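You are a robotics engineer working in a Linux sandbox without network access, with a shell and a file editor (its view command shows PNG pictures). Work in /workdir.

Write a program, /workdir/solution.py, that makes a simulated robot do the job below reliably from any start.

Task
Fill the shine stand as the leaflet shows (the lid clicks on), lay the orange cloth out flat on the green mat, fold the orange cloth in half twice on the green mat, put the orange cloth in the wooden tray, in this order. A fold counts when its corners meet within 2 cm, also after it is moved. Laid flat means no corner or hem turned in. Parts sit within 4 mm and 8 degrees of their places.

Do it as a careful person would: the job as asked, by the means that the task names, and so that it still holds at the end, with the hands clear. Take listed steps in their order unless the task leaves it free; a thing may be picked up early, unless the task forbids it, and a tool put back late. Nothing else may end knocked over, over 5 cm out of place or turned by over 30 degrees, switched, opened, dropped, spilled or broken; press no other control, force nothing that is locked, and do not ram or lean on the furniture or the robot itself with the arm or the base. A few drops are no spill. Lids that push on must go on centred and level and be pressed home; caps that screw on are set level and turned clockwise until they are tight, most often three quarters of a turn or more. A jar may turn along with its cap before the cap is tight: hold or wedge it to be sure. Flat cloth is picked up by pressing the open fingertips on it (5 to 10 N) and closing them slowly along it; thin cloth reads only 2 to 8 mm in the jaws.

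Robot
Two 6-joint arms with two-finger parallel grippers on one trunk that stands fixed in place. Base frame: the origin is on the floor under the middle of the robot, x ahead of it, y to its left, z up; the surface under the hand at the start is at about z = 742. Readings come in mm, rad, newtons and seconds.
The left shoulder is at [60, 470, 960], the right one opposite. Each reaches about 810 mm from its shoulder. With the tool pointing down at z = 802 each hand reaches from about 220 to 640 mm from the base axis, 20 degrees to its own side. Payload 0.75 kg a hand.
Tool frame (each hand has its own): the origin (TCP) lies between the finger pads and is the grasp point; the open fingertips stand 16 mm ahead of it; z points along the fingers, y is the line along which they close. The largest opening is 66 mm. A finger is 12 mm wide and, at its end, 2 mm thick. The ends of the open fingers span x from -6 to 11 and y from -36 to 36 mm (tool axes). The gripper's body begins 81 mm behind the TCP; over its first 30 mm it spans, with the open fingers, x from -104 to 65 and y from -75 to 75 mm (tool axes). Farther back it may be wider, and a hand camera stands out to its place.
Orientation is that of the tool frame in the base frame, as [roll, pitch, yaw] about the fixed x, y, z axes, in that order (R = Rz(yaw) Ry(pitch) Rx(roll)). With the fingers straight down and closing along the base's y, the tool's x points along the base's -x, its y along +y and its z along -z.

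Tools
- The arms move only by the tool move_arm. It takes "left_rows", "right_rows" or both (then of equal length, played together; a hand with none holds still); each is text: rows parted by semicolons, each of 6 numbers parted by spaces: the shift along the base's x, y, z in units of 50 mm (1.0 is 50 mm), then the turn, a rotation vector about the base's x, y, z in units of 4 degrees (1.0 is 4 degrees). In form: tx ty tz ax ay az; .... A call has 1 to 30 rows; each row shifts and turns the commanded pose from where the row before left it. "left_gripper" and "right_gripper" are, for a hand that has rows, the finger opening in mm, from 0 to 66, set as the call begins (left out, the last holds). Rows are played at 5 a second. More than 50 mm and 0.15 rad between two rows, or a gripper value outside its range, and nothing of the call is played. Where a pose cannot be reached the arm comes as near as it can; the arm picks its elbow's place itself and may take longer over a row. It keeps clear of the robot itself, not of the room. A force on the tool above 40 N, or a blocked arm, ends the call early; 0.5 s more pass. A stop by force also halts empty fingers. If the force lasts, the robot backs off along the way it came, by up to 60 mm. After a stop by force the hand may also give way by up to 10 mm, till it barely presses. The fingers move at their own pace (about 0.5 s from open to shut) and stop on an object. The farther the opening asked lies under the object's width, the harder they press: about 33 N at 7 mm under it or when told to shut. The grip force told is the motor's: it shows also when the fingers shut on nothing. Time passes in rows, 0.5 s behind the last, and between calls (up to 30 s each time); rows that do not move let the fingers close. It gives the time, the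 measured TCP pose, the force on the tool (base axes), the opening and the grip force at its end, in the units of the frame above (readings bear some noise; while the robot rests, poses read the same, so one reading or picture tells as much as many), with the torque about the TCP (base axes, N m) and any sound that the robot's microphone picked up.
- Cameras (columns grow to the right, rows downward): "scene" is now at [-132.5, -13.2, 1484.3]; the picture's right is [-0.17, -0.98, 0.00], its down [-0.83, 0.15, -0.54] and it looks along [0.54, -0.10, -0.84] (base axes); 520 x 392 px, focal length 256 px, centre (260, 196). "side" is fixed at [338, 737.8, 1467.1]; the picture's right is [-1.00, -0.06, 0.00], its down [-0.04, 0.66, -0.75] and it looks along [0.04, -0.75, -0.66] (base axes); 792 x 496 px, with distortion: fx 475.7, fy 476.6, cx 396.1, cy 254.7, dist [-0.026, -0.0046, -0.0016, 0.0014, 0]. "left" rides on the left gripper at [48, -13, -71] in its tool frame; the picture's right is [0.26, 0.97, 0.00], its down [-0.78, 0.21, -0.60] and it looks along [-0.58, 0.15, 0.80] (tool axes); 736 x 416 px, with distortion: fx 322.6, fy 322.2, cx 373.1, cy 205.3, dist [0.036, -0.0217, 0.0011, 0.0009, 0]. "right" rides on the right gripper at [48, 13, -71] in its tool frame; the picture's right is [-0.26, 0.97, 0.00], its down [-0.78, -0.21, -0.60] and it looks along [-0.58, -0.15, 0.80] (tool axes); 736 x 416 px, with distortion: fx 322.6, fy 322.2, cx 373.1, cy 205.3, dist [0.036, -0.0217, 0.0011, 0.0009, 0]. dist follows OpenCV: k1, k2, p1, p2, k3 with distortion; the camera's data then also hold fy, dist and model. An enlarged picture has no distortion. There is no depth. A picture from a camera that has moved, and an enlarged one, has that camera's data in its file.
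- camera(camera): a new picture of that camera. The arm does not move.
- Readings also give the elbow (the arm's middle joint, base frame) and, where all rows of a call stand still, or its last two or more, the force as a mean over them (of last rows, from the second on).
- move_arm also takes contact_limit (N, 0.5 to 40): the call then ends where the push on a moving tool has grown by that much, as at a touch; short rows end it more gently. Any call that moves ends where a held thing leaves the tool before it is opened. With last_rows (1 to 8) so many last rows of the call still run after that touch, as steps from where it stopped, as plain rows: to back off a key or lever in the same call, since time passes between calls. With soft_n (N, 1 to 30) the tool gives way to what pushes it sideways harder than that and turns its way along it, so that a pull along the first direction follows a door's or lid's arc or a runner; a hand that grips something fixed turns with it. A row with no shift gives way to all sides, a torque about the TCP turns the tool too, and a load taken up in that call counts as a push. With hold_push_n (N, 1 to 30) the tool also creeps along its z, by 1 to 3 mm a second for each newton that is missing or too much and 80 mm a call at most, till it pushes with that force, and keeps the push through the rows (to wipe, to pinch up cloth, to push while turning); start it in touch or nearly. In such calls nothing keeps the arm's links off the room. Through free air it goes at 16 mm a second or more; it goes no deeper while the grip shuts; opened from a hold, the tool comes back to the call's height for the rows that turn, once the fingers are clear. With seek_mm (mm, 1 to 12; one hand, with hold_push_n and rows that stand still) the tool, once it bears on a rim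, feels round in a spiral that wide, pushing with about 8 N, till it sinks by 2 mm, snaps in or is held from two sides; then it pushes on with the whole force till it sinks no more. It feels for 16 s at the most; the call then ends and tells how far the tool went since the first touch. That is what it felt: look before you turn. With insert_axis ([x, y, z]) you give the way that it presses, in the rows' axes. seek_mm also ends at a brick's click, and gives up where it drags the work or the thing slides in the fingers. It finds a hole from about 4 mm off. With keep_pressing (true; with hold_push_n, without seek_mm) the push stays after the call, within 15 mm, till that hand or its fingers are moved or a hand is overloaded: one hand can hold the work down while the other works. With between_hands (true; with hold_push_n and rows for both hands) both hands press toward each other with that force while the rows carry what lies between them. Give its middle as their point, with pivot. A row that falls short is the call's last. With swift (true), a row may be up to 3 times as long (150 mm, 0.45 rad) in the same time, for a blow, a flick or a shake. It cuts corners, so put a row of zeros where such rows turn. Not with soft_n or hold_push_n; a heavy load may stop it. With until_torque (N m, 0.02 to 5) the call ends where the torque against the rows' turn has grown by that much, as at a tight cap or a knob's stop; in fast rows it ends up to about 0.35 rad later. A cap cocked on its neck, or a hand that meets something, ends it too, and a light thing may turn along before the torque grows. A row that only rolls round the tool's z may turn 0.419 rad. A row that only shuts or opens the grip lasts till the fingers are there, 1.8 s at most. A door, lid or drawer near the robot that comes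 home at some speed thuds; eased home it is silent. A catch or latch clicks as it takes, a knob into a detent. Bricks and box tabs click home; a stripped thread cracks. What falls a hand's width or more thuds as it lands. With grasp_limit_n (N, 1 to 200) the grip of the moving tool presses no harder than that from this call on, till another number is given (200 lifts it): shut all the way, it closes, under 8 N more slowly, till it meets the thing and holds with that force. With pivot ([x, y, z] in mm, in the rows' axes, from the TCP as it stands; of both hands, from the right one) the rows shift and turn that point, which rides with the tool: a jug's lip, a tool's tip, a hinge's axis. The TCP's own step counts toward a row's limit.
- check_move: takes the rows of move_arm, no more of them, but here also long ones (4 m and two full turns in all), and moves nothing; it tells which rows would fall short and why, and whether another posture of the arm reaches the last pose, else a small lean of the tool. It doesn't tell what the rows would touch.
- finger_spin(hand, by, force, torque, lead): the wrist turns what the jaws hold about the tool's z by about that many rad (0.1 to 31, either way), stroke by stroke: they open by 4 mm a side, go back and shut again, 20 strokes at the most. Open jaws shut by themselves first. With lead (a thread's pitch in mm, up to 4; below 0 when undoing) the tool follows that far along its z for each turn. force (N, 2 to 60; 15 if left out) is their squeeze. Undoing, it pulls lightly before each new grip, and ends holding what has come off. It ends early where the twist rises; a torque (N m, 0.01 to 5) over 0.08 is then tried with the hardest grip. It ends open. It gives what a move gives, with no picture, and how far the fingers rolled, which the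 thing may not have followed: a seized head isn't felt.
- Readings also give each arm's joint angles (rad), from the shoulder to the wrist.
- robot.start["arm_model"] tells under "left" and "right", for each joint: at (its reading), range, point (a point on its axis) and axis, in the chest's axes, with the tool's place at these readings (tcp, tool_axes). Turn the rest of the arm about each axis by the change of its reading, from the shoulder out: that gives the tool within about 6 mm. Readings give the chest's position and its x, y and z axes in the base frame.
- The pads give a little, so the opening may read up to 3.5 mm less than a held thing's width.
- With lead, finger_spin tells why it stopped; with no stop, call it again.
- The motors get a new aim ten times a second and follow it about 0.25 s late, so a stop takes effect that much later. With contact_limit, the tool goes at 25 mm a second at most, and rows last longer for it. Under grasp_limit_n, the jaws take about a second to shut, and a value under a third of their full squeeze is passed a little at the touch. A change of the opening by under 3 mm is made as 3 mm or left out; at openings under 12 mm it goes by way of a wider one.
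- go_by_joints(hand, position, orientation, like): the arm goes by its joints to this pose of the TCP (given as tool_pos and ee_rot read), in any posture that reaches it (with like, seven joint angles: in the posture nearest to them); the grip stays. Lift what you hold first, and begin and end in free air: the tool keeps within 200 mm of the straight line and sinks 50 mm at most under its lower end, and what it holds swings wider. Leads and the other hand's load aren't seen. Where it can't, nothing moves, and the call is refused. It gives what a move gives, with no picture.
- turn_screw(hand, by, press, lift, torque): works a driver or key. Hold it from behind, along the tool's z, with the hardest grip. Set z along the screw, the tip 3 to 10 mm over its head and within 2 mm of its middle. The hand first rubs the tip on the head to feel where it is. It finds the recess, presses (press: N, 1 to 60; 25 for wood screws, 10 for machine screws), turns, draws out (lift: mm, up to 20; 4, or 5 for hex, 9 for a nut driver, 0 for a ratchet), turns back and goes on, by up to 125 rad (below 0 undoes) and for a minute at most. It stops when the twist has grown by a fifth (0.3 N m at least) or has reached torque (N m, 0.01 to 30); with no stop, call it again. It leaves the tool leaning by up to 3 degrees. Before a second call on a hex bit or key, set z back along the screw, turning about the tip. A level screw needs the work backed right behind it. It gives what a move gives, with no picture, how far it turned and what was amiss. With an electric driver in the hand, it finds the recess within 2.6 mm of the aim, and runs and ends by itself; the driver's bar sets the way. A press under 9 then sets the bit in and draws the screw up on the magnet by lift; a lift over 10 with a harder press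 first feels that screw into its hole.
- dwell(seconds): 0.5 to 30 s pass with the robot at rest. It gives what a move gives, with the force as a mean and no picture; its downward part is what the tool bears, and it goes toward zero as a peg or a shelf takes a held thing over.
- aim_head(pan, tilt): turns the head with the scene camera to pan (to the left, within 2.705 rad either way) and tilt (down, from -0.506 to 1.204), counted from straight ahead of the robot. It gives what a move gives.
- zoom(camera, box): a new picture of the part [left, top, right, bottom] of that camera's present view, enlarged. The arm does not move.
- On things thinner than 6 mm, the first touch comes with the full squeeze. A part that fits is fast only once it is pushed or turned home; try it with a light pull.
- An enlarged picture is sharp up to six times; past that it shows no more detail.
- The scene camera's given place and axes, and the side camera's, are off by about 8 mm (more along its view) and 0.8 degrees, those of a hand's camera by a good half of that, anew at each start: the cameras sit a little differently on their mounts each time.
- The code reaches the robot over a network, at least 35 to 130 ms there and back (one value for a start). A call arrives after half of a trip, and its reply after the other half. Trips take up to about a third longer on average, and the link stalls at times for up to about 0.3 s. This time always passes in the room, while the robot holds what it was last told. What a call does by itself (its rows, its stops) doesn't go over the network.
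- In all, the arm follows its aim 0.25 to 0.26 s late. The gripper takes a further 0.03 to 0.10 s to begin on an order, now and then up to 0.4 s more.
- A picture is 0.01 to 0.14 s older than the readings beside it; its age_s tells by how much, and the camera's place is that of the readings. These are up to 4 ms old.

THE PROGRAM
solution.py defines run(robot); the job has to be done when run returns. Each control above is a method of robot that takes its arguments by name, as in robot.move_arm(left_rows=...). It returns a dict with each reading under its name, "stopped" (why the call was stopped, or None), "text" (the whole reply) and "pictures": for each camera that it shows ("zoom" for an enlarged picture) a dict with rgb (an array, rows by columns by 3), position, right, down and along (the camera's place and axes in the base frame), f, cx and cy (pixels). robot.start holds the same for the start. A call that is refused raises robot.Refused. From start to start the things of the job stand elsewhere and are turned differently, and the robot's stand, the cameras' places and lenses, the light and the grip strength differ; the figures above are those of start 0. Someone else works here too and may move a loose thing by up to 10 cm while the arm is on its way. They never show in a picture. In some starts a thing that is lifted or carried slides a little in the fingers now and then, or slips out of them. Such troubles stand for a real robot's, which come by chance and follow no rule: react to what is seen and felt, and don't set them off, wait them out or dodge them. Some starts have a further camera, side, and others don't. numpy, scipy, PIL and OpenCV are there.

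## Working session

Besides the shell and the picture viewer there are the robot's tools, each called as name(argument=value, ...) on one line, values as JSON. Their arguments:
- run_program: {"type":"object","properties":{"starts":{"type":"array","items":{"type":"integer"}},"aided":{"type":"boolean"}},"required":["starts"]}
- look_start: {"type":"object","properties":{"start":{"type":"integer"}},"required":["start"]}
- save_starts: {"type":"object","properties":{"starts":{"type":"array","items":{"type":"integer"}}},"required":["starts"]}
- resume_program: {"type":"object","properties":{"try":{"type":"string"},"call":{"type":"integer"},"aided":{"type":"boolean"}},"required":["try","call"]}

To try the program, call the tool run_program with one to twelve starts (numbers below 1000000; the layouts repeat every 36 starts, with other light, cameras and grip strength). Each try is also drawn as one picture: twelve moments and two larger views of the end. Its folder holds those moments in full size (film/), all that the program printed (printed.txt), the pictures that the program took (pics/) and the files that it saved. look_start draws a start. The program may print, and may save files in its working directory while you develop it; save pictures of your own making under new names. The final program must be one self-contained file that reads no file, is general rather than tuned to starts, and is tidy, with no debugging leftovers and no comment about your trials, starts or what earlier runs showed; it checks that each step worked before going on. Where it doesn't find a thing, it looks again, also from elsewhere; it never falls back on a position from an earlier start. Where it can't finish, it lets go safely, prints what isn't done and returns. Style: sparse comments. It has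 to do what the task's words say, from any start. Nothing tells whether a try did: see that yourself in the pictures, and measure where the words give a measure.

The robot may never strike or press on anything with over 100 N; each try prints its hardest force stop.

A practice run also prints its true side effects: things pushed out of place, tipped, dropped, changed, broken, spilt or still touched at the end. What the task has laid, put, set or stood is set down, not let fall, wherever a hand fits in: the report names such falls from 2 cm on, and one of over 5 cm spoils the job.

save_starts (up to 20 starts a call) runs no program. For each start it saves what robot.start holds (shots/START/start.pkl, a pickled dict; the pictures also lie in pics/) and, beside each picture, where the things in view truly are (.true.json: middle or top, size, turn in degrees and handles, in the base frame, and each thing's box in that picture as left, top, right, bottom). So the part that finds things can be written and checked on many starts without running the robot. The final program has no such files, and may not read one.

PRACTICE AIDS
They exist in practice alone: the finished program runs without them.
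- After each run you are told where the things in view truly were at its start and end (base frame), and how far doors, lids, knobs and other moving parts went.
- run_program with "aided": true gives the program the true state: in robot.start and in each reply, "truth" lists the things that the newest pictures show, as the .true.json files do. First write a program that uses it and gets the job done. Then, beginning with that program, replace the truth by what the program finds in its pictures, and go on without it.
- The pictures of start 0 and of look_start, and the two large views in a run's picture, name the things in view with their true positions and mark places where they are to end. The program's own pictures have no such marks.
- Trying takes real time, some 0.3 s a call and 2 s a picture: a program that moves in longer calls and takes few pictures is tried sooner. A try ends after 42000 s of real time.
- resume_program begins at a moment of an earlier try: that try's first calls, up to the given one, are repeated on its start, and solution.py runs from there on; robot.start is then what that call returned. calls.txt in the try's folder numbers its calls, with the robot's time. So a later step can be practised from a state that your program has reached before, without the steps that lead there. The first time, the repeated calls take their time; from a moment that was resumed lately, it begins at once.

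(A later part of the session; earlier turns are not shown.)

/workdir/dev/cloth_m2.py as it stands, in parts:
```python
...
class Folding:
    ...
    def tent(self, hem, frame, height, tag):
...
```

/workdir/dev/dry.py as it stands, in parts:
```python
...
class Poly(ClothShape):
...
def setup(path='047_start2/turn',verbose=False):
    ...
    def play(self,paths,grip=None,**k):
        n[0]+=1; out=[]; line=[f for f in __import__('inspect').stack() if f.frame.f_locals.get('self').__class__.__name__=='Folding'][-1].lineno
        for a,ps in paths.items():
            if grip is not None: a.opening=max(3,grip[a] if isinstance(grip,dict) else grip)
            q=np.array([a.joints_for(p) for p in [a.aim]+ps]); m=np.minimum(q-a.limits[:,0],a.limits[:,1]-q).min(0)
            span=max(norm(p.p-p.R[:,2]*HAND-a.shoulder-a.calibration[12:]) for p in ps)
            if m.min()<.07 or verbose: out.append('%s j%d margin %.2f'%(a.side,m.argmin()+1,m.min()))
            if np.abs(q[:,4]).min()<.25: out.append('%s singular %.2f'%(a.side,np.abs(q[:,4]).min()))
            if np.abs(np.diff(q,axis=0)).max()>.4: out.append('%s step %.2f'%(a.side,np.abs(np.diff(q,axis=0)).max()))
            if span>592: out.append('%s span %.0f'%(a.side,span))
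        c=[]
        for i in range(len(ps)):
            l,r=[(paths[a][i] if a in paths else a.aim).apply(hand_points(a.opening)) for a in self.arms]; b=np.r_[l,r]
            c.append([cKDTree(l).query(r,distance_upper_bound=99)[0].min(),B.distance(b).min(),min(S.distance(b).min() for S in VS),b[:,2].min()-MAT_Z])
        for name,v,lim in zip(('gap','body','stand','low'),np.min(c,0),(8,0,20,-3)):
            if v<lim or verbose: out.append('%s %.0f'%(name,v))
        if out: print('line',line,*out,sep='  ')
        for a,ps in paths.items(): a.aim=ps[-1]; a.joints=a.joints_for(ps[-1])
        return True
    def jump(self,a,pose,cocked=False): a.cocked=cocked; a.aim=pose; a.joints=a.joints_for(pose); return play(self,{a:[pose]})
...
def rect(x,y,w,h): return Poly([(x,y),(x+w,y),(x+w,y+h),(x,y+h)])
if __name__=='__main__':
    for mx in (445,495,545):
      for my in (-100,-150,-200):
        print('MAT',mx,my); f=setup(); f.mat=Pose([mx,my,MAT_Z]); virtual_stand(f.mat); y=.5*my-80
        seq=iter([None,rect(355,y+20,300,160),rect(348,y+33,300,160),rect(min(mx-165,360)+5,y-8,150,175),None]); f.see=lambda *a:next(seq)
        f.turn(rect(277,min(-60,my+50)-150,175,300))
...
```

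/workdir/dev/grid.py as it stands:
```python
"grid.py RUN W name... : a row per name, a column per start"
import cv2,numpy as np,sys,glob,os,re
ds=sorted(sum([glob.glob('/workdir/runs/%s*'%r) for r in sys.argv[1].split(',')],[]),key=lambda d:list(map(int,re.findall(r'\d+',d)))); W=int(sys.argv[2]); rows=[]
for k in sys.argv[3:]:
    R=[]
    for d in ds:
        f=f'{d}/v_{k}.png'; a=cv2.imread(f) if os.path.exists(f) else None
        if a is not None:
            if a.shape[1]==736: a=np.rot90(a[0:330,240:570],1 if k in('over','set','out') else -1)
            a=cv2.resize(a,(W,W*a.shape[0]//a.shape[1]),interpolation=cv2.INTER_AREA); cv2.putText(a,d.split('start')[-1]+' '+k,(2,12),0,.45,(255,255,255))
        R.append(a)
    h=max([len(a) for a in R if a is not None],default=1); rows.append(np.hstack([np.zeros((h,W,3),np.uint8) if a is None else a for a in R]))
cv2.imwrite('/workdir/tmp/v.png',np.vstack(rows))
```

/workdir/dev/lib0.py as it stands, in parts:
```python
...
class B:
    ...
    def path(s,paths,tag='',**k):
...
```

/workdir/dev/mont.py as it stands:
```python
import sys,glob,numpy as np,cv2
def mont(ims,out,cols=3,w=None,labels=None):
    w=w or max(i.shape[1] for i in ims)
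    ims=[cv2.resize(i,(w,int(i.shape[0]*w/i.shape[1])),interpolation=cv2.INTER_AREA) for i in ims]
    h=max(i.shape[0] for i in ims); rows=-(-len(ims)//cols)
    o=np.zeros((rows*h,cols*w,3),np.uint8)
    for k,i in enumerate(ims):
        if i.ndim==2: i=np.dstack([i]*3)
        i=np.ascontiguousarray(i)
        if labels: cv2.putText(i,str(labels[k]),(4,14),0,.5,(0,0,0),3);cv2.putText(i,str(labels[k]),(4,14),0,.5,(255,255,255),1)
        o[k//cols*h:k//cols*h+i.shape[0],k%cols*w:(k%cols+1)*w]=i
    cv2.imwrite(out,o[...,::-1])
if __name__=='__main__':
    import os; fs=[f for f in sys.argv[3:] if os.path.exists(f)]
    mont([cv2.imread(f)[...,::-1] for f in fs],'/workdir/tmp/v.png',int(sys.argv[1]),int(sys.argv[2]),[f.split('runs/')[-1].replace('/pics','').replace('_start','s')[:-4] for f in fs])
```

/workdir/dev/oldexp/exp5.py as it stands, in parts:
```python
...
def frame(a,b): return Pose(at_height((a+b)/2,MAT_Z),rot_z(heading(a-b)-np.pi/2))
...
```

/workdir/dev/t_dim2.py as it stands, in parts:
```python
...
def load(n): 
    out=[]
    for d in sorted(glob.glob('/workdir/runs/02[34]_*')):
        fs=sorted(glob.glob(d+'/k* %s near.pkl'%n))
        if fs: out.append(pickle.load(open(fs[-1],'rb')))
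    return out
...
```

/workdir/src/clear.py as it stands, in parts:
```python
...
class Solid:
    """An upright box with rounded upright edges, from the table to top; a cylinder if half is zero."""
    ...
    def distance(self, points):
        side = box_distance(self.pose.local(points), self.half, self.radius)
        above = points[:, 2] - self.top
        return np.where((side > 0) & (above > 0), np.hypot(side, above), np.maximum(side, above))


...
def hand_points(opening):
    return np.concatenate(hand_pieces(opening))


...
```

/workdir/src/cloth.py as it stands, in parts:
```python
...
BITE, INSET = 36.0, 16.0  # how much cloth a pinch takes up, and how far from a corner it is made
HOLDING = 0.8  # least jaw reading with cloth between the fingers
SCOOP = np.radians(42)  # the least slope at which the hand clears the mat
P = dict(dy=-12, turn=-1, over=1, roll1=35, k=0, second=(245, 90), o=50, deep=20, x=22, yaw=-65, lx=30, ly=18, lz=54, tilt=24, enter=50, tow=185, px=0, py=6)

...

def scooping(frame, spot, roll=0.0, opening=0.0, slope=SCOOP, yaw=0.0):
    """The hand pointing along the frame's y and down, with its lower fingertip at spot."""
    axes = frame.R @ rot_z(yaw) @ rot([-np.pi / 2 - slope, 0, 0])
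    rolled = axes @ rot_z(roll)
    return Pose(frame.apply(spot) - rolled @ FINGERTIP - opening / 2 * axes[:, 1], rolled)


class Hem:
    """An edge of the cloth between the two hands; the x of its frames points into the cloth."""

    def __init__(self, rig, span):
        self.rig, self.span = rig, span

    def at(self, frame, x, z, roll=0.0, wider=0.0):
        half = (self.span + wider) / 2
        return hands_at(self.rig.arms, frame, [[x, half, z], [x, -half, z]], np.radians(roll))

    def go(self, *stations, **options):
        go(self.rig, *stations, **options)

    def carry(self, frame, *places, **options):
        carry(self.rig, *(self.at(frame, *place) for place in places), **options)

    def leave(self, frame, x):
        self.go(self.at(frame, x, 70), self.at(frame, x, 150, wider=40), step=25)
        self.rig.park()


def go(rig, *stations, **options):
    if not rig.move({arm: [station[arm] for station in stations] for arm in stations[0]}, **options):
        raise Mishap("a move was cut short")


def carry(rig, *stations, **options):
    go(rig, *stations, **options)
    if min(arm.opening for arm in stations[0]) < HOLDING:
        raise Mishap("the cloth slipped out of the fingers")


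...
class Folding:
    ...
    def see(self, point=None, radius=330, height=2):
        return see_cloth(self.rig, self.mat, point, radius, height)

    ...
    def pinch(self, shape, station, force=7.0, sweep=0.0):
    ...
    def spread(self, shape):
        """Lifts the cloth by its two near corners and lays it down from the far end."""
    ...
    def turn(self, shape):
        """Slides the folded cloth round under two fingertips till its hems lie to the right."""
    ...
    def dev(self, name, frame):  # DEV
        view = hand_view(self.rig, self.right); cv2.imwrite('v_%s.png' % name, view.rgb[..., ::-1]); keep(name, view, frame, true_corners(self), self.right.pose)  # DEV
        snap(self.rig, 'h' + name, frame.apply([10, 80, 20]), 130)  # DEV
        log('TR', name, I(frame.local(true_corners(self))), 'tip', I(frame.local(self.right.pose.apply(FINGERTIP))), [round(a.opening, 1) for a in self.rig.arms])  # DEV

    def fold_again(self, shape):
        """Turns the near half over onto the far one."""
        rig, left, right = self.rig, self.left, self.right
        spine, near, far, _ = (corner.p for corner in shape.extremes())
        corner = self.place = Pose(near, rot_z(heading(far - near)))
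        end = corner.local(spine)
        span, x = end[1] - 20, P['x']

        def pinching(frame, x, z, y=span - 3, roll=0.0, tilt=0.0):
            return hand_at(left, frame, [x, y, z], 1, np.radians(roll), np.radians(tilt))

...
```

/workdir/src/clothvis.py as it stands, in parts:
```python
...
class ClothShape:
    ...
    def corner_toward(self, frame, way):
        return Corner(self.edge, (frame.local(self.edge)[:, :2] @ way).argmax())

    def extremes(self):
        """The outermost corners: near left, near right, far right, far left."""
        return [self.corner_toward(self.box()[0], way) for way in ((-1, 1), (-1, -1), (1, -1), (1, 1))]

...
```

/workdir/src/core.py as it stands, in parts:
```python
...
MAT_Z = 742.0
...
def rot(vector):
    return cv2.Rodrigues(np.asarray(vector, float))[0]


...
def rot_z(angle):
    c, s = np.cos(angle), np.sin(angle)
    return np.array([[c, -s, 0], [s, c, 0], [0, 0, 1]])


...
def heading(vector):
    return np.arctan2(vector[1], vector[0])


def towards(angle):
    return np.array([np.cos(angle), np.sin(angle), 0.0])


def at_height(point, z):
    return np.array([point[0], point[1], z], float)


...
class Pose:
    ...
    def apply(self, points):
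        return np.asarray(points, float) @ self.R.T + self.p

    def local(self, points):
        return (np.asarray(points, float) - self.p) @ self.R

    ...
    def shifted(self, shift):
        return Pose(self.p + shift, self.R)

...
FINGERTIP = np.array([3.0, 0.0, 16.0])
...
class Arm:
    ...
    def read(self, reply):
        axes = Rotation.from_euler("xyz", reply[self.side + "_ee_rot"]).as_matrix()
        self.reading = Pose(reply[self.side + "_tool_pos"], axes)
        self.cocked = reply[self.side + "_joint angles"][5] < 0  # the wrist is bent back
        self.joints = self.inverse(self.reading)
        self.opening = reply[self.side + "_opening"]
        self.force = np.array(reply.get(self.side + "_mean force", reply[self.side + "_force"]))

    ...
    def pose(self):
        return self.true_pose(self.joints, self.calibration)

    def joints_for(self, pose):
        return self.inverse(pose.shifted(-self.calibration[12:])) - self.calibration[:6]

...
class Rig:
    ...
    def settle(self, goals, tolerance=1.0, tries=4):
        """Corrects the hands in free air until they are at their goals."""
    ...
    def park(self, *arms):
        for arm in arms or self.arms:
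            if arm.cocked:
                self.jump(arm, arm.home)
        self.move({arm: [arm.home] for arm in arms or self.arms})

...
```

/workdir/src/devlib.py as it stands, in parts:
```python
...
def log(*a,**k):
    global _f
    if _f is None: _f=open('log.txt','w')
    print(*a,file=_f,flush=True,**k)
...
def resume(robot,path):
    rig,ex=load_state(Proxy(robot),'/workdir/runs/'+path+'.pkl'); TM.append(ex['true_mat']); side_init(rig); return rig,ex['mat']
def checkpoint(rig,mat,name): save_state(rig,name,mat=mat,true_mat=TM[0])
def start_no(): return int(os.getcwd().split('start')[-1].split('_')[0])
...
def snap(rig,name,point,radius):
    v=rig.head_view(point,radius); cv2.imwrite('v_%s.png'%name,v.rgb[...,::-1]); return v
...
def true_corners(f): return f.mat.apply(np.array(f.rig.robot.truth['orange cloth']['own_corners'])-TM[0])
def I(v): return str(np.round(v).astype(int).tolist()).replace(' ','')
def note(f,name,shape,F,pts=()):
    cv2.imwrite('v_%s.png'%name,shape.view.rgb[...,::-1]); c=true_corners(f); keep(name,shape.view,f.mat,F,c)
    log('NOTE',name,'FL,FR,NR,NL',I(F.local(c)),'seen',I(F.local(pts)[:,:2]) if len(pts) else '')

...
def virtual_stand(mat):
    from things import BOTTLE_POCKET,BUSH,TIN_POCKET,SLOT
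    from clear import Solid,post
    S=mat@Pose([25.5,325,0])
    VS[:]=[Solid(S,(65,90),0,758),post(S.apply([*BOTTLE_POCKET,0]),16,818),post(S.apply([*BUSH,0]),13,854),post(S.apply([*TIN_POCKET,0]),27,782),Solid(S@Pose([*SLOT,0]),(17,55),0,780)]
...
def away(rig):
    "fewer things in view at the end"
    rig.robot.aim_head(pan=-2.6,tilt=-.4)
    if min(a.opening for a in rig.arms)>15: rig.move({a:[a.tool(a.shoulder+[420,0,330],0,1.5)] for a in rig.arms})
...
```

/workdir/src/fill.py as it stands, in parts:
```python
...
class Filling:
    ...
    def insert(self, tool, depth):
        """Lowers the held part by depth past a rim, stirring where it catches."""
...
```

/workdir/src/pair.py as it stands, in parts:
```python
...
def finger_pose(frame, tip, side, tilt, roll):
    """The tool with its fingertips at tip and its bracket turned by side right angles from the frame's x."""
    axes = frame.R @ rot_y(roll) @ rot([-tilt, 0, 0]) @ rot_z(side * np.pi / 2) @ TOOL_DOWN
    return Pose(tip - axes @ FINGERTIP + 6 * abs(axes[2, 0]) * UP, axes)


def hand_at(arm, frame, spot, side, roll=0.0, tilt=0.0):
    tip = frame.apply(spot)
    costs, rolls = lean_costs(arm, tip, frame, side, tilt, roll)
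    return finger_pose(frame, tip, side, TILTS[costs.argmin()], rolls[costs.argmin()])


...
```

```bash
cd /workdir && python3 dev/grid.py 054_start1,054_start2,054_start5 330 apex held hover && cat > dev/chk.py <<'E'
import sys,pickle; sys.path.insert(0,'/workdir/src')
from cloth import *
from scipy.spatial import cKDTree
np.set_printoptions(precision=2)
rig,ex=pickle.load(open('/workdir/runs/047_start2/turn.pkl','rb')); L,R=rig.arms
B=Solid(Pose([-120,0,0]),(300,700),0,870)
R.cocked=True
C=Pose([406,0,MAT_Z]) # left tip at origin
def sc(spot,roll,o,slope,yaw):
    A=rot_z(np.radians(yaw))@rot([-np.pi/2-np.radians(slope),0,0])@rot_z(np.radians(roll)); return Pose(C.apply(spot)-A@(FINGERTIP+[0,o/2,0]),A)
for tilt,lr in ((24,0),(24,20),(32,20)):
  l=cKDTree(finger_pose(C,C.apply([0,0,50]),1,np.radians(tilt),np.radians(lr)).apply(hand_points(8)))
  for yaw,roll in ((-65,25),(-65,45),(-80,25),(-80,45)):
    out=[]
    for d in (45,55):
        u=towards(np.radians(90+yaw)); E=np.array([-28,-d,5]); k=26/np.sin(np.radians(-yaw-18))
        p=sc(E+k*u,roll,50,35,yaw); h=p.apply(hand_points(50)); q=sc(E-.5*k*u,roll,50,42,yaw)
        out.append('%3.0f/%3.0f'%(l.query(h)[0].min(),B.distance(q.apply(hand_points(50))).min()))
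    print(tilt,lr,yaw,roll,*out,R.joints_for(q)[3:],C.local(p.apply(FINGERTIP-[0,25,0])).round(),'low %.0f'%(h[:,2].min()-742))
E
python3 dev/chk.py
```

```text
24 0 -65 25   4/ 25   3/ 25 [ 1.26 -0.51 -1.85] [ 37. -48.  42.] low 1
24 0 -65 45   3/ 18   3/ 18 [ 1.2  -0.51 -1.45] [ 38. -63.  34.] low -1
24 0 -80 25   3/ 10   1/ 10 [ 1.69 -0.68 -2.03] [ 30. -66.  42.] low 1
24 0 -80 45   2/  2   2/  2 [ 1.65 -0.67 -1.64] [ 27. -81.  34.] low -1
24 20 -65 25  17/ 25  26/ 25 [ 1.26 -0.51 -1.85] [ 37. -48.  42.] low 1
24 20 -65 45  13/ 18  18/ 18 [ 1.2  -0.51 -1.45] [ 38. -63.  34.] low -1
24 20 -80 25  18/ 10  22/ 10 [ 1.69 -0.68 -2.03] [ 30. -66.  42.] low 1
24 20 -80 45  10/  2  14/  2 [ 1.65 -0.67 -1.64] [ 27. -81.  34.] low -1
32 20 -65 25  27/ 25  32/ 25 [ 1.26 -0.51 -1.85] [ 37. -48.  42.] low 1
32 20 -65 45  19/ 18  27/ 18 [ 1.2  -0.51 -1.45] [ 38. -63.  34.] low -1
32 20 -80 25  19/ 10  23/ 10 [ 1.69 -0.68 -2.03] [ 30. -66.  42.] low 1
32 20 -80 45  14/  2  19/  2 [ 1.65 -0.67 -1.64] [ 27. -81.  34.] low -1
```

View /workdir/tmp/v.png

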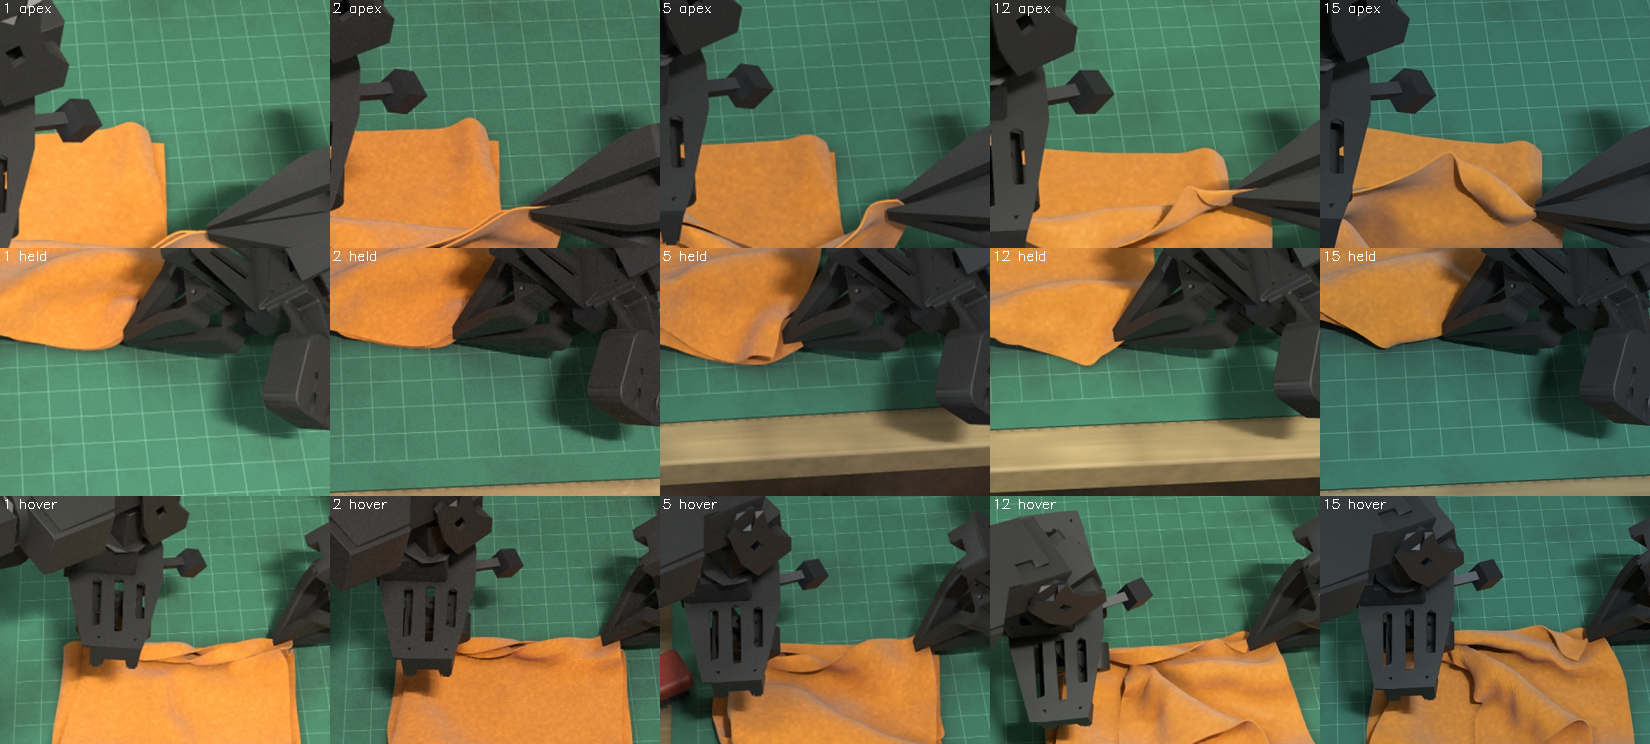

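```bash
cd /workdir
python3 - <<'E'
s=open('/workdir/src/cloth.py').read()
a=s.index("def scooping("); b=s.index("class Hem:")
s=s[:a]+'''def scooping(frame, spot, roll=0.0, opening=0.0, slope=SCOOP, yaw=0.0):
    """The hand pointing along the frame's y and down, with its lower fingertip at spot."""
    roll, slope, yaw = np.radians([roll, slope, yaw])
    axes = frame.R @ rot_z(yaw) @ rot([-np.pi / 2 - slope, 0, 0]) @ rot_z(roll)
    return Pose(frame.apply(spot) - axes @ (FINGERTIP + [0, np.sign(np.cos(roll)) * opening / 2, 0]), axes)


'''+s[b:]
s=s.replace("SCOOP = np.radians(42)","SCOOP = 42.0")
a=s.index("    def fold_again(")
s=s[:a]+'''    def pinching(self, frame, spot, roll=0.0, tilt=0.0):
        return hand_at(self.left, frame, spot, 1, *np.radians([roll, tilt]))

    def take_end(self, shape):
        """Lifts the near end by its fold, slips a finger under it and follows the edge to the corners."""
        rig, left, right = self.rig, self.left, self.right
        spine, near, far, _ = (corner.p for corner in shape.extremes())
        corner = self.place = Pose(near, rot_z(heading(far - near)))
        end, span, _ = corner.local(spine) - [0, 20, 0]

        def tracing(x, y, z=2, yaw=P['yaw'], slope=35, roll=0):
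            return scooping(corner, [x, y, z], roll, P['o'], slope, yaw)

        def lifting(x, y, z, *lean):
            return self.pinching(corner, [x, span - y, z], *lean)

        go(rig, {left: lifting(end + 16, 0, 120)}, grip=BITE + 4)
        self.pinch(shape, {left: lifting(end + 16, 0, 2.5, -5)}, 7, 20 * corner.R[:, 0])
        carry(rig, {left: lifting(end + P['lx'], P['ly'], P['lz'], 20, P['tilt'])}, step=15)
        lifted = self.see(near, 120, 0)
        found = lifted.corner_toward(corner, (-0.6, -1))
        corner = self.place = Pose(found.p, corner.R); note(self, 'up', lifted, corner)
        edge = corner.local(lifted.edge[(found.index - np.arange(120)) % len(lifted.edge)])
        x, y, _ = edge[np.argmax(edge[:, 0] > 50)] - [27, 0, 0]
        log('TR enter', I([x, y]), 'span', round(span), 'left', I(corner.local(left.pose.apply(FINGERTIP))), 'was', I(corner.local(near)))  # DEV
        rig.jump(right, tracing(-10, -20, 110, -42, 25), True)
        go(rig, {right: tracing(-14, 0, 40, slope=38, roll=15)}, {right: tracing(-10, y - 12, 15, slope=42, roll=30)}, grip=P['o'], step=15)
        rig.settle({right: tracing(x - 22, y - 7, 6, slope=42, roll=30)}, 1.5, 2)
        self.dev('t0', corner)  # DEV
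        go(rig, {right: tracing(x, y, 5, slope=38, roll=30)}, {right: tracing(x + 30, y + 10, 5, roll=30)}, step=8)
        self.dev('t1', corner)  # DEV
        go(rig, {left: lifting(46, 8, 42, 10, 10), right: tracing(40, 36, yaw=-60)}, step=5)
        self.dev('t2', corner)  # DEV
        go(rig, {left: lifting(42, 5, 34), right: tracing(P['x'], P['deep'], yaw=0)}, rows=12)
        self.dev('t3', corner)  # DEV
        go(rig, {right: scooping(corner, [P['x'], P['deep'], 4], 0, P['o'])})
        carry(rig, {right: scooping(corner, [P['x'], P['deep'], 6], 0, P['o'] / 2)}, rows=2, grip=0, grasp_limit_n=200)
        self.dev('shut', corner)  # DEV
        held = self.see(corner.p, 110, 21)
        ray = held.view.pose.p - at_height(held.corner_toward(corner, (-1, -1)).p, MAT_Z + 21)
        eye, ray = right.pose.local(held.view.pose.p), ray @ right.pose.R
        aside, _, deep = FINGERTIP - eye + ray * eye[1] / ray[1]
        log('TR held', I([aside, deep]), I(FINGERTIP - right.pose.local(true_corners(self))[[0, 3]])); note(self, 'held', held, corner)  # DEV
        return corner, span, aside, np.clip(deep, 12, 28)

    def fold_again(self, shape):
        """Turns the near half over onto the far one."""
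        rig, left, right = self.rig, self.left, self.right
        near = shape.extremes()[1].p
        corner, span, aside, deep = self.take_end(shape)
        span -= deep + 8

        def both(frame, x, z, roll):
            c, s = np.cos(np.radians(roll)), np.sin(np.radians(roll))
            return {left: self.pinching(frame, [x + 6 * c, span, max(z - 10 * s, 21)], 0, -roll / 14),
                    right: scooping(frame, [x, 0, z], roll, 0, SCOOP - 31 * s * s)}

        def hanging(frame, x, z, roll, lean=0):
            return {**both(frame, x, z, roll), left: self.pinching(frame, [x, span, z - 10 * np.sin(np.radians(roll))], lean)}

        if P['flip']:
            start = Pose([min(self.mat.p[0] - 165, 360), near[1] + 12, MAT_Z], corner.R)
            carry(rig, both(corner @ Pose([0, 26, 0]), 10, 50, 15), both(start, -5, 135, 55), both(start, -20, P['tow'], 75), step=18)
            carry(rig, both(start, -32, 135, 80), step=15, rest=1)
            laid = self.see(start.apply([150, 0, 0]), 110, 3)
            goal = self.place = laid.square_corner(corner, (1, -1)); note(self, 'apex', laid, goal)
            place, roll = goal @ Pose([P['px'] - aside, deep + P['py'], 0]), 170
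            r = 152 - aside
            carry(rig, both(place, -r, r - 4, 90), both(place, -0.55 * r, 0.78 * r, 115), both(place, -0.27 * r, 0.52 * r, 140),
                  both(place, -0.09 * r, 0.29 * r, 158), both(place, -3, 20, 170), step=15)
            self.dev('over', goal)  # DEV
            go(rig, {left: left.aim}, grip=26)
            go(rig, *({left: self.pinching(place, [x, span, z], 0, -12)} for x, z in ((10, 19), (22, 14), (32, 12), (32, 70))), step=8, free=False)
        else:
            start = Pose([min(self.mat.p[0] - 110, 370), near[1] + 12, MAT_Z], corner.R)
            hang, half = 300 - aside, 150
            carry(rig, hanging(corner @ Pose([0, 26, 0]), 40, 60, 30), hanging(start, 90, 200, 75), hanging(start, 80, hang + 35, 90), step=25)
            carry(rig, hanging(start, -85, hang + 40, 90), step=30, rest=5)
            carry(rig, hanging(start, -85, hang + 24, 90), hanging(start, 33, hang - 25, 90), hanging(start, half + 8, hang - half + 12, 90), step=25, rest=2)
            laid = self.see(start.apply([30, 30, 0]), 120, 3)
            goal = self.place = laid.square_corner(corner, (-1, -1)); note(self, 'apex', laid, goal)
            place, roll = goal @ Pose([aside - P['px'], deep + P['py'], 0]), 10
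            r = 152 - aside
            carry(rig, hanging(place, 0.55 * r, 0.78 * r, 65), hanging(place, 0.27 * r, 0.52 * r, 40, 17),
                  hanging(place, 0.09 * r, 0.29 * r, 22, 35), hanging(place, 3, 20, 10, 35), step=15)
            self.dev('over', goal)  # DEV
            go(rig, {left: left.aim}, grip=44)
            go(rig, {left: left.aim.shifted(-70 * left.aim.R[:, 2])}, step=12)
        rig.park(left)
        rig.settle({right: scooping(place, [0, 0, 14], roll)}, 1.0, 3)
        self.dev('set', goal); snap(rig, 'hset', goal.p, 100)  # DEV
        go(rig, {right: scooping(place, [0, 0, 14], roll, 14)}, grip=14)
        go(rig, {right: scooping(place, [0, -45, 16], roll, 14)}, step=6)
        self.dev('out', goal)  # DEV
        go(rig, {right: scooping(place, [0, -70, 100], roll, 14)})
        rig.park()
        return self.see(goal.apply([-75 if P['flip'] else 75, 85, 0]), 170, 6)
'''
s=s.replace("yaw=-65, lx=30","flip=0, yaw=-72, lx=30").replace("deep=20, x=22","deep=23, x=22").replace("over=1,","over=4,")
open('/workdir/src/cloth.py','w').write(s)
s=open('/workdir/src/clothvis.py').read()
s=s.replace('''    def extremes(self):''','''    def square_corner(self, frame, way):
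        """The corner toward way, from the edges' run a little farther off, where no crease stands up."""
        rough = Pose(self.corner_toward(frame, way).p, frame.R)
        x, y = (rough.local(self.edge)[:, :2] * way).T
        end, hem = (abs(y + 60) < 20) & (x > -35), (abs(x + 30) < 12) & (y > -25)
        if min(end.sum(), hem.sum()) < 10:
            return rough
        return rough @ Pose([way[0] * np.median(x[end]), way[1] * np.median(y[hem]), 0])

    def extremes(self):''')
open('/workdir/src/clothvis.py','w').write(s)
s=open('/workdir/dev/dry.py').read()
s=s.replace("rect(min(mx-165,360)+5,y-8,150,175)","rect(min(mx-165,360)+5 if P['flip'] else min(mx-110,370),y-8,150,175)").replace("if __name__=='__main__':","if __name__=='__main__':\n    P['flip']=int(sys.argv[1])").replace("if span>592","if span>597").replace("m.min()<.07","m.min()<.03").replace("[-1].lineno","[0].lineno")
open('/workdir/dev/dry.py','w').write(s)
E
python3 dev/dry.py 0 | tr '\n' ';'; echo; python3 dev/dry.py 1 | tr '\n' ';'
cat > solution.py <<'E'
import sys; sys.path.insert(0,'/workdir/src')
from cloth import *
V={2:dict(flip=1),7:dict(flip=1),12:dict(flip=1)}
def run(robot):
    P.update(V.get(start_no(),{}))
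    try:
        rig,mat=resume(robot,'054_start%d/turn'%start_no()); virtual_stand(mat); f=Folding(rig,mat); s=f.see(np.array([520,-60,742.]),230,3)
        log('TR pre',spread(true_corners(f),1))
        s=f.fold_again(s)
        note(f,'fold2',s,f.place); log('RESULT f2',P['flip'],spread(true_corners(f),2),I(f.place.local(true_corners(f)))); checkpoint(rig,mat,'fold2')
    except Trouble as e: log('TROUBLE',e)
    away(rig)
E
```

```text
MAT 445 -100;line  199  stand 19;line  206  stand 19;line  207  stand 19;line  208  body -10  stand 19;line  210  body -15  stand 19;line  212  body -4  stand 19;line  268  left span 601;line  269  left step 0.42;MAT 445 -150;line  199  stand 12;line  206  stand 12;line  207  stand 12;line  208  body -10  stand 12;line  210  body -15  stand 12;line  212  body -4  stand 15;line  264  stand 8;line  267  stand 8;line  268  left span 598  stand 10;MAT 445 -200;line  199  stand 7;line  206  stand 7;line  207  stand 7;line  208  body -10  stand 7;line  210  body -15  stand 7;line  212  body -4  stand 6;line  214  stand 11;line  264  stand 3;line  267  stand 6;line  268  stand -1;MAT 495 -100;line  208  body -10;line  210  body -15;line  212  body -4;MAT 495 -150;line  208  body -10;line  210  body -15;line  212  body -4;MAT 495 -200;line  208  body -10;line  210  body -15;line  212  body -4;MAT 545 -100;line  208  body -10;line  210  body -15;line  212  body -4;MAT 545 -150;line  208  body -10;line  210  body -15;line  212  body -4;MAT 545 -200;line  208  body -10;line  210  body -15;line  212  body -4;
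MAT 445 -100;line  199  stand 19;line  206  stand 19;line  207  stand 19;line  208  body -10  stand 19;line  210  body -15  stand 19;line  212  body -4  stand 19;line  244  body -2;MAT 445 -150;line  199  stand 12;line  206  stand 12;line  207  stand 12;line  208  body -10  stand 12;line  210  body -15  stand 12;line  212  body -4  stand 15;line  244  body -2;MAT 445 -200;line  199  stand 7;line  206  stand 7;line  207  stand 7;line  208  body -10  stand 7;line  210  body -15  stand 7;line  212  body -4  stand 6;line  214  stand 11;line  244  body -2;MAT 495 -100;line  208  body -10;line  210  body -15;line  212  body -4;MAT 495 -150;line  208  body -10;line  210  body -15;line  212  body -4;MAT 495 -200;line  208  body -10;line  210  body -15;line  212  body -4;line  253  stand 12;MAT 545 -100;line  208  body -10;line  210  body -15;line  212  body -4;MAT 545 -150;line  208  body -10;line  210  body -15;line  212  body -4;MAT 545 -200;line  208  body -10;line  210  body -15;line  212  body -4;
```

resume_program(try="054_start2", call=55, aided=true)

```text
start 2: the program ran to its end; ended at 152 s after 55 calls; force stops 0; side effects: none; picture: runs/055_start2/film.png
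truly, at the start (base frame, mm): small wax tin middle [346.0, 220.0, 754.0], turned -91.0 degrees; white lotion bottle middle [277.0, 337.0, 775.0], turned 16.0 degrees; red shine brush middle [412.0, 205.0, 755.0], turned -93.0 degrees; dauber middle [405.0, 330.0, 797.0], turned -90.0 degrees; blue tin lid middle [487.0, 374.0, 745.0], turned 3.0 degrees; orange cloth middle [465.0, -57.0, 753.0], its own corners [[538.0, 55.0, 744.0], [622.0, -76.0, 743.0], [438.0, -206.0, 743.0], [276.0, 5.0, 743.0]], 52% lying open; green mat top [495.0, -100.0, 742.0], turned -90.0 degrees; wooden tray top [465.0, -450.0, 745.0], turned -90.0 degrees; steel shank middle [355.0, 450.0, 762.0], turned 0.0 degrees; cork filler middle [460.0, 450.0, 762.0], turned 0.0 degrees
truly, at the end (base frame, mm): small wax tin middle [346.0, 220.0, 754.0], turned -91.0 degrees; white lotion bottle middle [277.0, 337.0, 775.0], turned 16.0 degrees; red shine brush middle [412.0, 205.0, 755.0], turned -93.0 degrees; dauber middle [405.0, 330.0, 797.0], turned -90.0 degrees; blue tin lid middle [487.0, 374.0, 745.0], turned 3.0 degrees; orange cloth middle [402.0, -41.0, 749.0], its own corners [[348.0, -3.0, 764.0], [446.0, -136.0, 743.0], [460.0, -138.0, 743.0], [463.0, -121.0, 757.0]], 26% lying open; green mat top [495.0, -100.0, 742.0], turned -90.0 degrees; wooden tray top [465.0, -450.0, 745.0], turned -90.0 degrees; steel shank middle [355.0, 450.0, 762.0], turned 0.0 degrees; pale heel lift middle [355.0, 541.0, 763.0], turned -90.0 degrees; dark heel lift middle [355.0, 636.0, 763.0], turned -90.0 degrees; cork filler middle [460.0, 450.0, 762.0], turned 0.0 degrees; dark heel lift middle [460.0, 541.0, 763.0], turned -90.0 degrees; wooden tray middle [465.0, -450.0, 753.0],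 turned -90.0 degrees; pale heel lift middle [460.0, 636.0, 763.0], turned -90.0 degrees; steel toe plate middle [566.0, 538.0, 761.0], turned -90.0 degrees
```

resume_program(try="054_start15", call=54, aided=true)

```text
start 15: the program ran to its end; ended at 157 s after 57 calls; force stops 0; side effects: none; picture: runs/056_start15/film.png
truly, at the start (base frame, mm): small wax tin middle [305.0, 127.0, 754.0], turned -74.0 degrees; white lotion bottle middle [270.0, 372.0, 775.0], turned -58.0 degrees; red shine brush middle [381.0, 187.0, 755.0], turned 92.0 degrees; dauber middle [405.0, 280.0, 797.0], turned -90.0 degrees; blue tin lid middle [257.0, 281.0, 745.0], turned 35.0 degrees; orange cloth middle [462.0, -176.0, 753.0], its own corners [[552.0, -78.0, 743.0], [613.0, -224.0, 743.0], [409.0, -318.0, 743.0], [289.0, -78.0, 743.0]], 53% lying open; green mat top [495.0, -150.0, 742.0], turned -90.0 degrees; wooden tray top [465.0, -500.0, 745.0], turned -90.0 degrees; steel shank middle [355.0, 400.0, 762.0], turned 0.0 degrees; cork filler middle [460.0, 400.0, 762.0], turned 0.0 degrees; pale heel lift middle [355.0, 491.0, 763.0], turned -90.0 degrees; dark heel lift middle [460.0, 491.0, 763.0], turned -90.0 degrees; steel toe plate middle [566.0, 488.0, 761.0], turned -90.0 degrees
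truly, at the end (base frame, mm): small wax tin middle [305.0, 127.0, 754.0], turned -74.0 degrees; white lotion bottle middle [270.0, 372.0, 775.0], turned -58.0 degrees; red shine brush middle [381.0, 187.0, 755.0], turned 92.0 degrees; dauber middle [405.0, 280.0, 797.0], turned -90.0 degrees; blue tin lid middle [257.0, 281.0, 745.0], turned 35.0 degrees; orange cloth middle [415.0, -75.0, 747.0], its own corners [[343.0, -153.0, 746.0], [333.0, -157.0, 745.0], [328.0, -155.0, 744.0], [352.0, -149.0, 753.0]], 28% lying open; green mat top [495.0, -150.0, 742.0], turned -90.0 degrees; wooden tray top [465.0, -500.0, 745.0], turned -90.0 degrees; pale heel lift middle [355.0, 491.0, 763.0], turned -90.0 degrees; steel shank middle [355.0, 400.0, 762.0], turned 0.0 degrees; dark heel lift middle [355.0, 586.0, 763.0], turned -90.0 degrees; dark heel lift middle [460.0, 491.0, 763.0], turned -90.0 degrees; cork filler middle [460.0, 400.0, 762.0], turned 0.0 degrees; wooden tray middle [465.0, -500.0, 753.0], turned -90.0 degrees; pale heel lift middle [460.0, 586.0, 763.0], turned -90.0 degrees; steel toe plate middle [566.0, 488.0, 761.0], turned -90.0 degrees
```

resume_program(try="054_start8", call=54, aided=true)

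```text
start 8: the program ran to its end; ended at 165 s after 56 calls; force stops 0; side effects: none; picture: runs/057_start8/film.png
truly, at the start (base frame, mm): small wax tin middle [295.0, 96.0, 754.0], turned 152.0 degrees; white lotion bottle middle [288.0, 283.0, 775.0], turned -95.0 degrees; red shine brush middle [386.0, 135.0, 755.0], turned 112.0 degrees; dauber middle [405.0, 230.0, 797.0], turned -90.0 degrees; blue tin lid middle [295.0, 210.0, 745.0], turned -87.0 degrees; orange cloth middle [543.0, -167.0, 753.0], its own corners [[643.0, -81.0, 744.0], [688.0, -232.0, 743.0], [471.0, -297.0, 743.0], [381.0, -54.0, 743.0]], 52% lying open; green mat top [495.0, -200.0, 742.0], turned -90.0 degrees; wooden tray top [465.0, -550.0, 745.0], turned -90.0 degrees; steel shank middle [355.0, 350.0, 762.0], turned 0.0 degrees; cork filler middle [460.0, 350.0, 762.0], turned 0.0 degrees; pale heel lift middle [355.0, 441.0, 763.0], turned -90.0 degrees
truly, at the end (base frame, mm): small wax tin middle [295.0, 96.0, 754.0], turned 152.0 degrees; white lotion bottle middle [288.0, 283.0, 775.0], turned -95.0 degrees; red shine brush middle [386.0, 135.0, 755.0], turned 112.0 degrees; dauber middle [405.0, 230.0, 797.0], turned -90.0 degrees; blue tin lid middle [295.0, 210.0, 745.0], turned -87.0 degrees; orange cloth middle [413.0, -82.0, 746.0], its own corners [[335.0, -165.0, 744.0], [344.0, -168.0, 744.0], [340.0, -166.0, 743.0], [340.0, -156.0, 748.0]], 27% lying open; green mat top [495.0, -200.0, 742.0], turned -90.0 degrees; wooden tray top [465.0, -550.0, 745.0], turned -90.0 degrees; pale heel lift middle [355.0, 441.0, 763.0], turned -90.0 degrees; dark heel lift middle [355.0, 536.0, 763.0], turned -90.0 degrees; steel shank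 middle [355.0, 350.0, 762.0], turned 0.0 degrees; dark heel lift middle [460.0, 441.0, 763.0], turned -90.0 degrees; pale heel lift middle [460.0, 536.0, 763.0], turned -90.0 degrees; cork filler middle [460.0, 350.0, 762.0], turned 0.0 degrees; wooden tray middle [465.0, -550.0, 753.0], turned -90.0 degrees; steel toe plate middle [566.0, 438.0, 761.0], turned -90.0 degrees
```

resume_program(try="054_start12", call=56, aided=true)

```text
start 12: the program ran to its end; ended at 165 s after 55 calls; force stops 0; side effects: none; picture: runs/058_start12/film.png
truly, at the start (base frame, mm): small wax tin middle [349.0, 92.0, 754.0], turned -71.0 degrees; white lotion bottle middle [372.0, 274.0, 775.0], turned 178.0 degrees; red shine brush middle [445.0, 120.0, 755.0], turned -109.0 degrees; dauber middle [455.0, 230.0, 797.0], turned -90.0 degrees; blue tin lid middle [451.0, 293.0, 745.0], turned 69.0 degrees; orange cloth middle [505.0, -187.0, 753.0], its own corners [[593.0, -87.0, 744.0], [657.0, -232.0, 743.0], [455.0, -328.0, 743.0], [330.0, -96.0, 743.0]], 52% lying open; green mat top [545.0, -200.0, 742.0], turned -90.0 degrees; wooden tray top [515.0, -550.0, 745.0], turned -90.0 degrees; wooden tray middle [515.0, -550.0, 753.0], turned -90.0 degrees; steel shank middle [405.0, 350.0, 762.0], turned 0.0 degrees
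truly, at the end (base frame, mm): small wax tin middle [349.0, 92.0, 754.0], turned -71.0 degrees; white lotion bottle middle [372.0, 274.0, 775.0], turned 178.0 degrees; red shine brush middle [445.0, 120.0, 755.0], turned -109.0 degrees; dauber middle [455.0, 230.0, 797.0], turned -90.0 degrees; blue tin lid middle [451.0, 293.0, 745.0], turned 69.0 degrees; orange cloth middle [419.0, -97.0, 750.0], its own corners [[470.0, -180.0, 759.0], [469.0, -189.0, 743.0], [474.0, -192.0, 744.0], [482.0, -154.0, 756.0]], 26% lying open; green mat top [545.0, -200.0, 742.0], turned -90.0 degrees; wooden tray top [515.0, -550.0, 745.0], turned -90.0 degrees; pale heel lift middle [405.0, 441.0, 763.0], turned -90.0 degrees; dark heel lift middle [405.0, 536.0, 763.0], turned -90.0 degrees; steel shank middle [405.0, 350.0, 762.0], turned 0.0 degrees; dark heel lift middle [510.0, 441.0, 763.0], turned -90.0 degrees; pale heel lift middle [510.0, 536.0, 763.0], turned -90.0 degrees; wooden tray middle [515.0, -550.0, 753.0], turned -90.0 degrees; cork filler middle [510.0, 350.0, 762.0], turned 0.0 degrees; steel toe plate middle [616.0, 438.0, 761.0], turned -90.0 degrees
```

```bash
cd /workdir; for d in runs/05[5-8]*; do echo $d; grep -E "^TR (pre|enter|t1|shut|held|set)|NOTE apex|RESULT|TROUBLE|STOP|reach" $d/log.txt | sed 's/FL,FR,NR,NL//; s/ \[[0-9.]*, [0-9.]*\]$//' | cut -c1-110; tail -3 $d/printed.txt; done; python3 dev/grid.py 055,056,057,058 250 t1 t2 t3 fold2
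```

```text
runs/055_start2
TR pre xy 13 3d 13 [[10, 4, 2], [11, 6, 2]]
TR enter [23,49] span 152 left [57,108,56] was [7,-28,0]
TR t1 [[13,29,1],[294,-35,1],[304,-27,3],[24,31,3]] tip [57,62,24]
TR shut [[40,10,17],[274,-31,1],[286,-24,3],[25,28,15]] tip [22,32,14]
TR held [13,-3] [[-18,-13,19],[-3,-2,4]]
NOTE apex  [[-209,135,20],[-18,-2,1],[-5,4,3],[-168,16,134]] seen 
TR set [[-122,125,23],[-18,-3,1],[-4,-2,1],[-10,13,16]] tip [-12,16,13]
RESULT f2 1 xy 175 3d 177 [[-122,125,22],[-18,-3,1],[-4,-5,1],[-2,12,15]]
runs/056_start15
TR pre xy 11 3d 12 [[7, 8, 2], [11, 1, 0]]
TR enter [24,43] span 154 left [61,101,57] was [14,-37,0]
TR t1 [[1,-3,1],[295,-35,1],[304,-33,1],[14,6,3]] tip [70,46,25]
TR shut [[-20,19,17],[267,-32,1],[277,-31,1],[-12,22,20]] tip [22,31,16]
TR held [51,16] [[42,-7,9],[34,-3,10]]
NOTE apex  [[173,9,120],[6,-1,3],[1,0,1],[198,17,142]] seen 
TR set [[14,5,11],[4,-1,3],[-1,1,2],[19,15,22]] tip [52,22,15]
RESULT f2 0 xy 25 3d 26 [[13,3,4],[3,-1,3],[-2,1,2],[22,7,11]]
runs/057_start8
TR pre xy 12 3d 12 [[5, 10, 2], [8, 4, 0]]
TR enter [23,92] span 155 left [56,132,53] was [8,-9,0]
TR t1 [[0,0,1],[296,-6,1],[302,-1,1],[4,12,3]] tip [68,94,21]
TR shut [[-3,18,26],[285,-7,1],[292,-3,1],[1,25,24]] tip [23,32,17]
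TR held [26,18] [[24,-3,17],[22,0,10]]
NOTE apex  [[176,-7,161],[2,0,3],[-2,2,1],[179,-4,154]] seen 
TR set [[1,13,27],[6,-1,3],[2,1,2],[5,19,25]] tip [26,24,14]
RESULT f2 0 xy 13 3d 13 [[-3,2,2],[6,-1,2],[2,1,1],[1,11,6]]
runs/058_start12
TR pre xy 13 3d 13 [[5, 11, 2], [6, 2, 1]]
TR enter [23,48] span 155 left [53,109,50] was [7,-32,0]
TR t1 [[12,10,1],[294,-26,1],[299,-23,2],[21,17,3]] tip [65,54,22]
TR shut [[16,23,22],[269,-24,1],[275,-21,2],[5,48,1]] tip [22,31,15]
TR held [22,-14] [[6,0,11],[17,1,-21]]
NOTE apex  [[-156,10,143],[-16,-3,1],[-10,-1,2],[-165,42,145]] seen 
TR set [[-16,11,21],[-14,-6,1],[-9,-8,2],[-7,38,9]] tip [-21,18,13]
RESULT f2 1 xy 39 3d 41 [[-13,4,17],[-14,-5,1],[-9,-8,2],[-1,30,14]]
```

View /workdir/tmp/v.png

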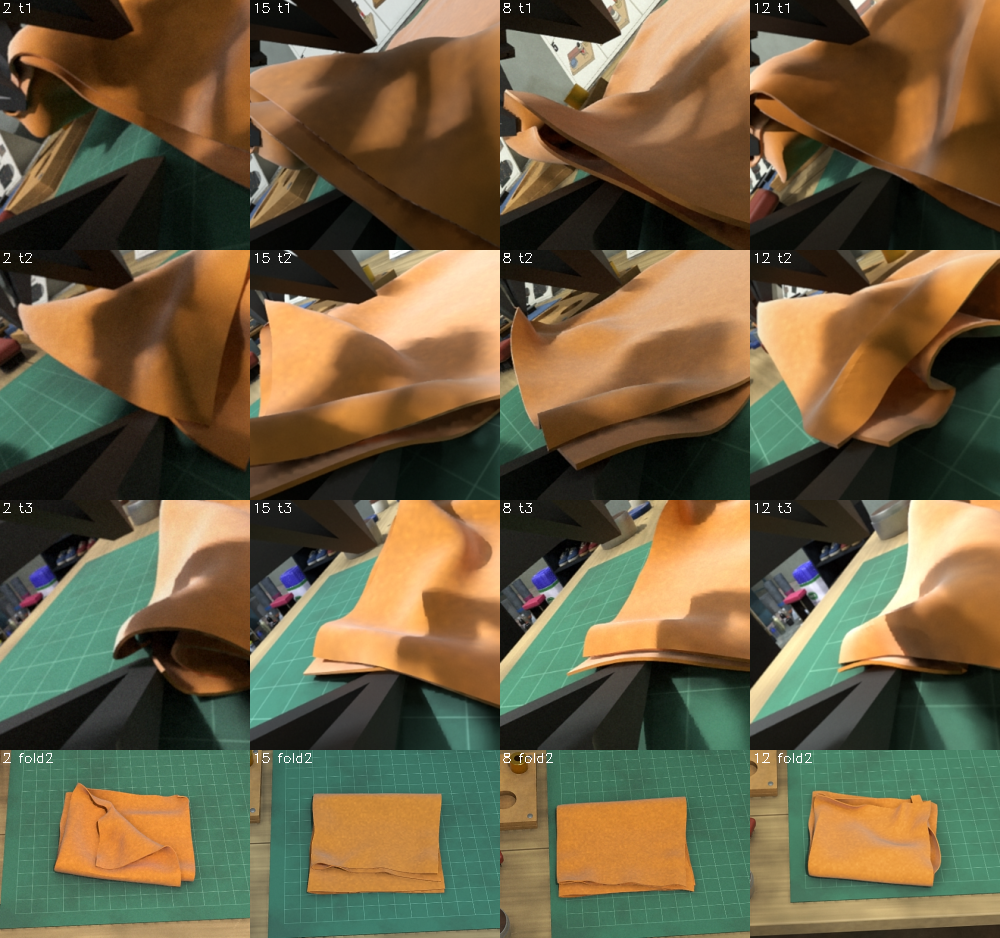

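```bash
cd /workdir
grep -h "TR t1" runs/054_start{1,2,4,5,7,8,12,15}/log.txt | sed 's/.*tip//'; python3 dev/mont.py 3 640 runs/055_start2/v_ht1.png runs/054_start15/v_ht1.png runs/056_start15/v_ht1.png
```

```text
 [52,77,23] [7.6, 50.0]
 [49,79,24] [8.5, 49.9]
 [48,76,23] [2.6, 48.6]
 [56,72,23] [8.3, 50.3]
 [51,78,23] [4.0, 49.2]
 [59,71,22] [3.9, 49.5]
 [53,76,23] [6.9, 49.8]
 [47,79,24] [3.1, 49.4]
```

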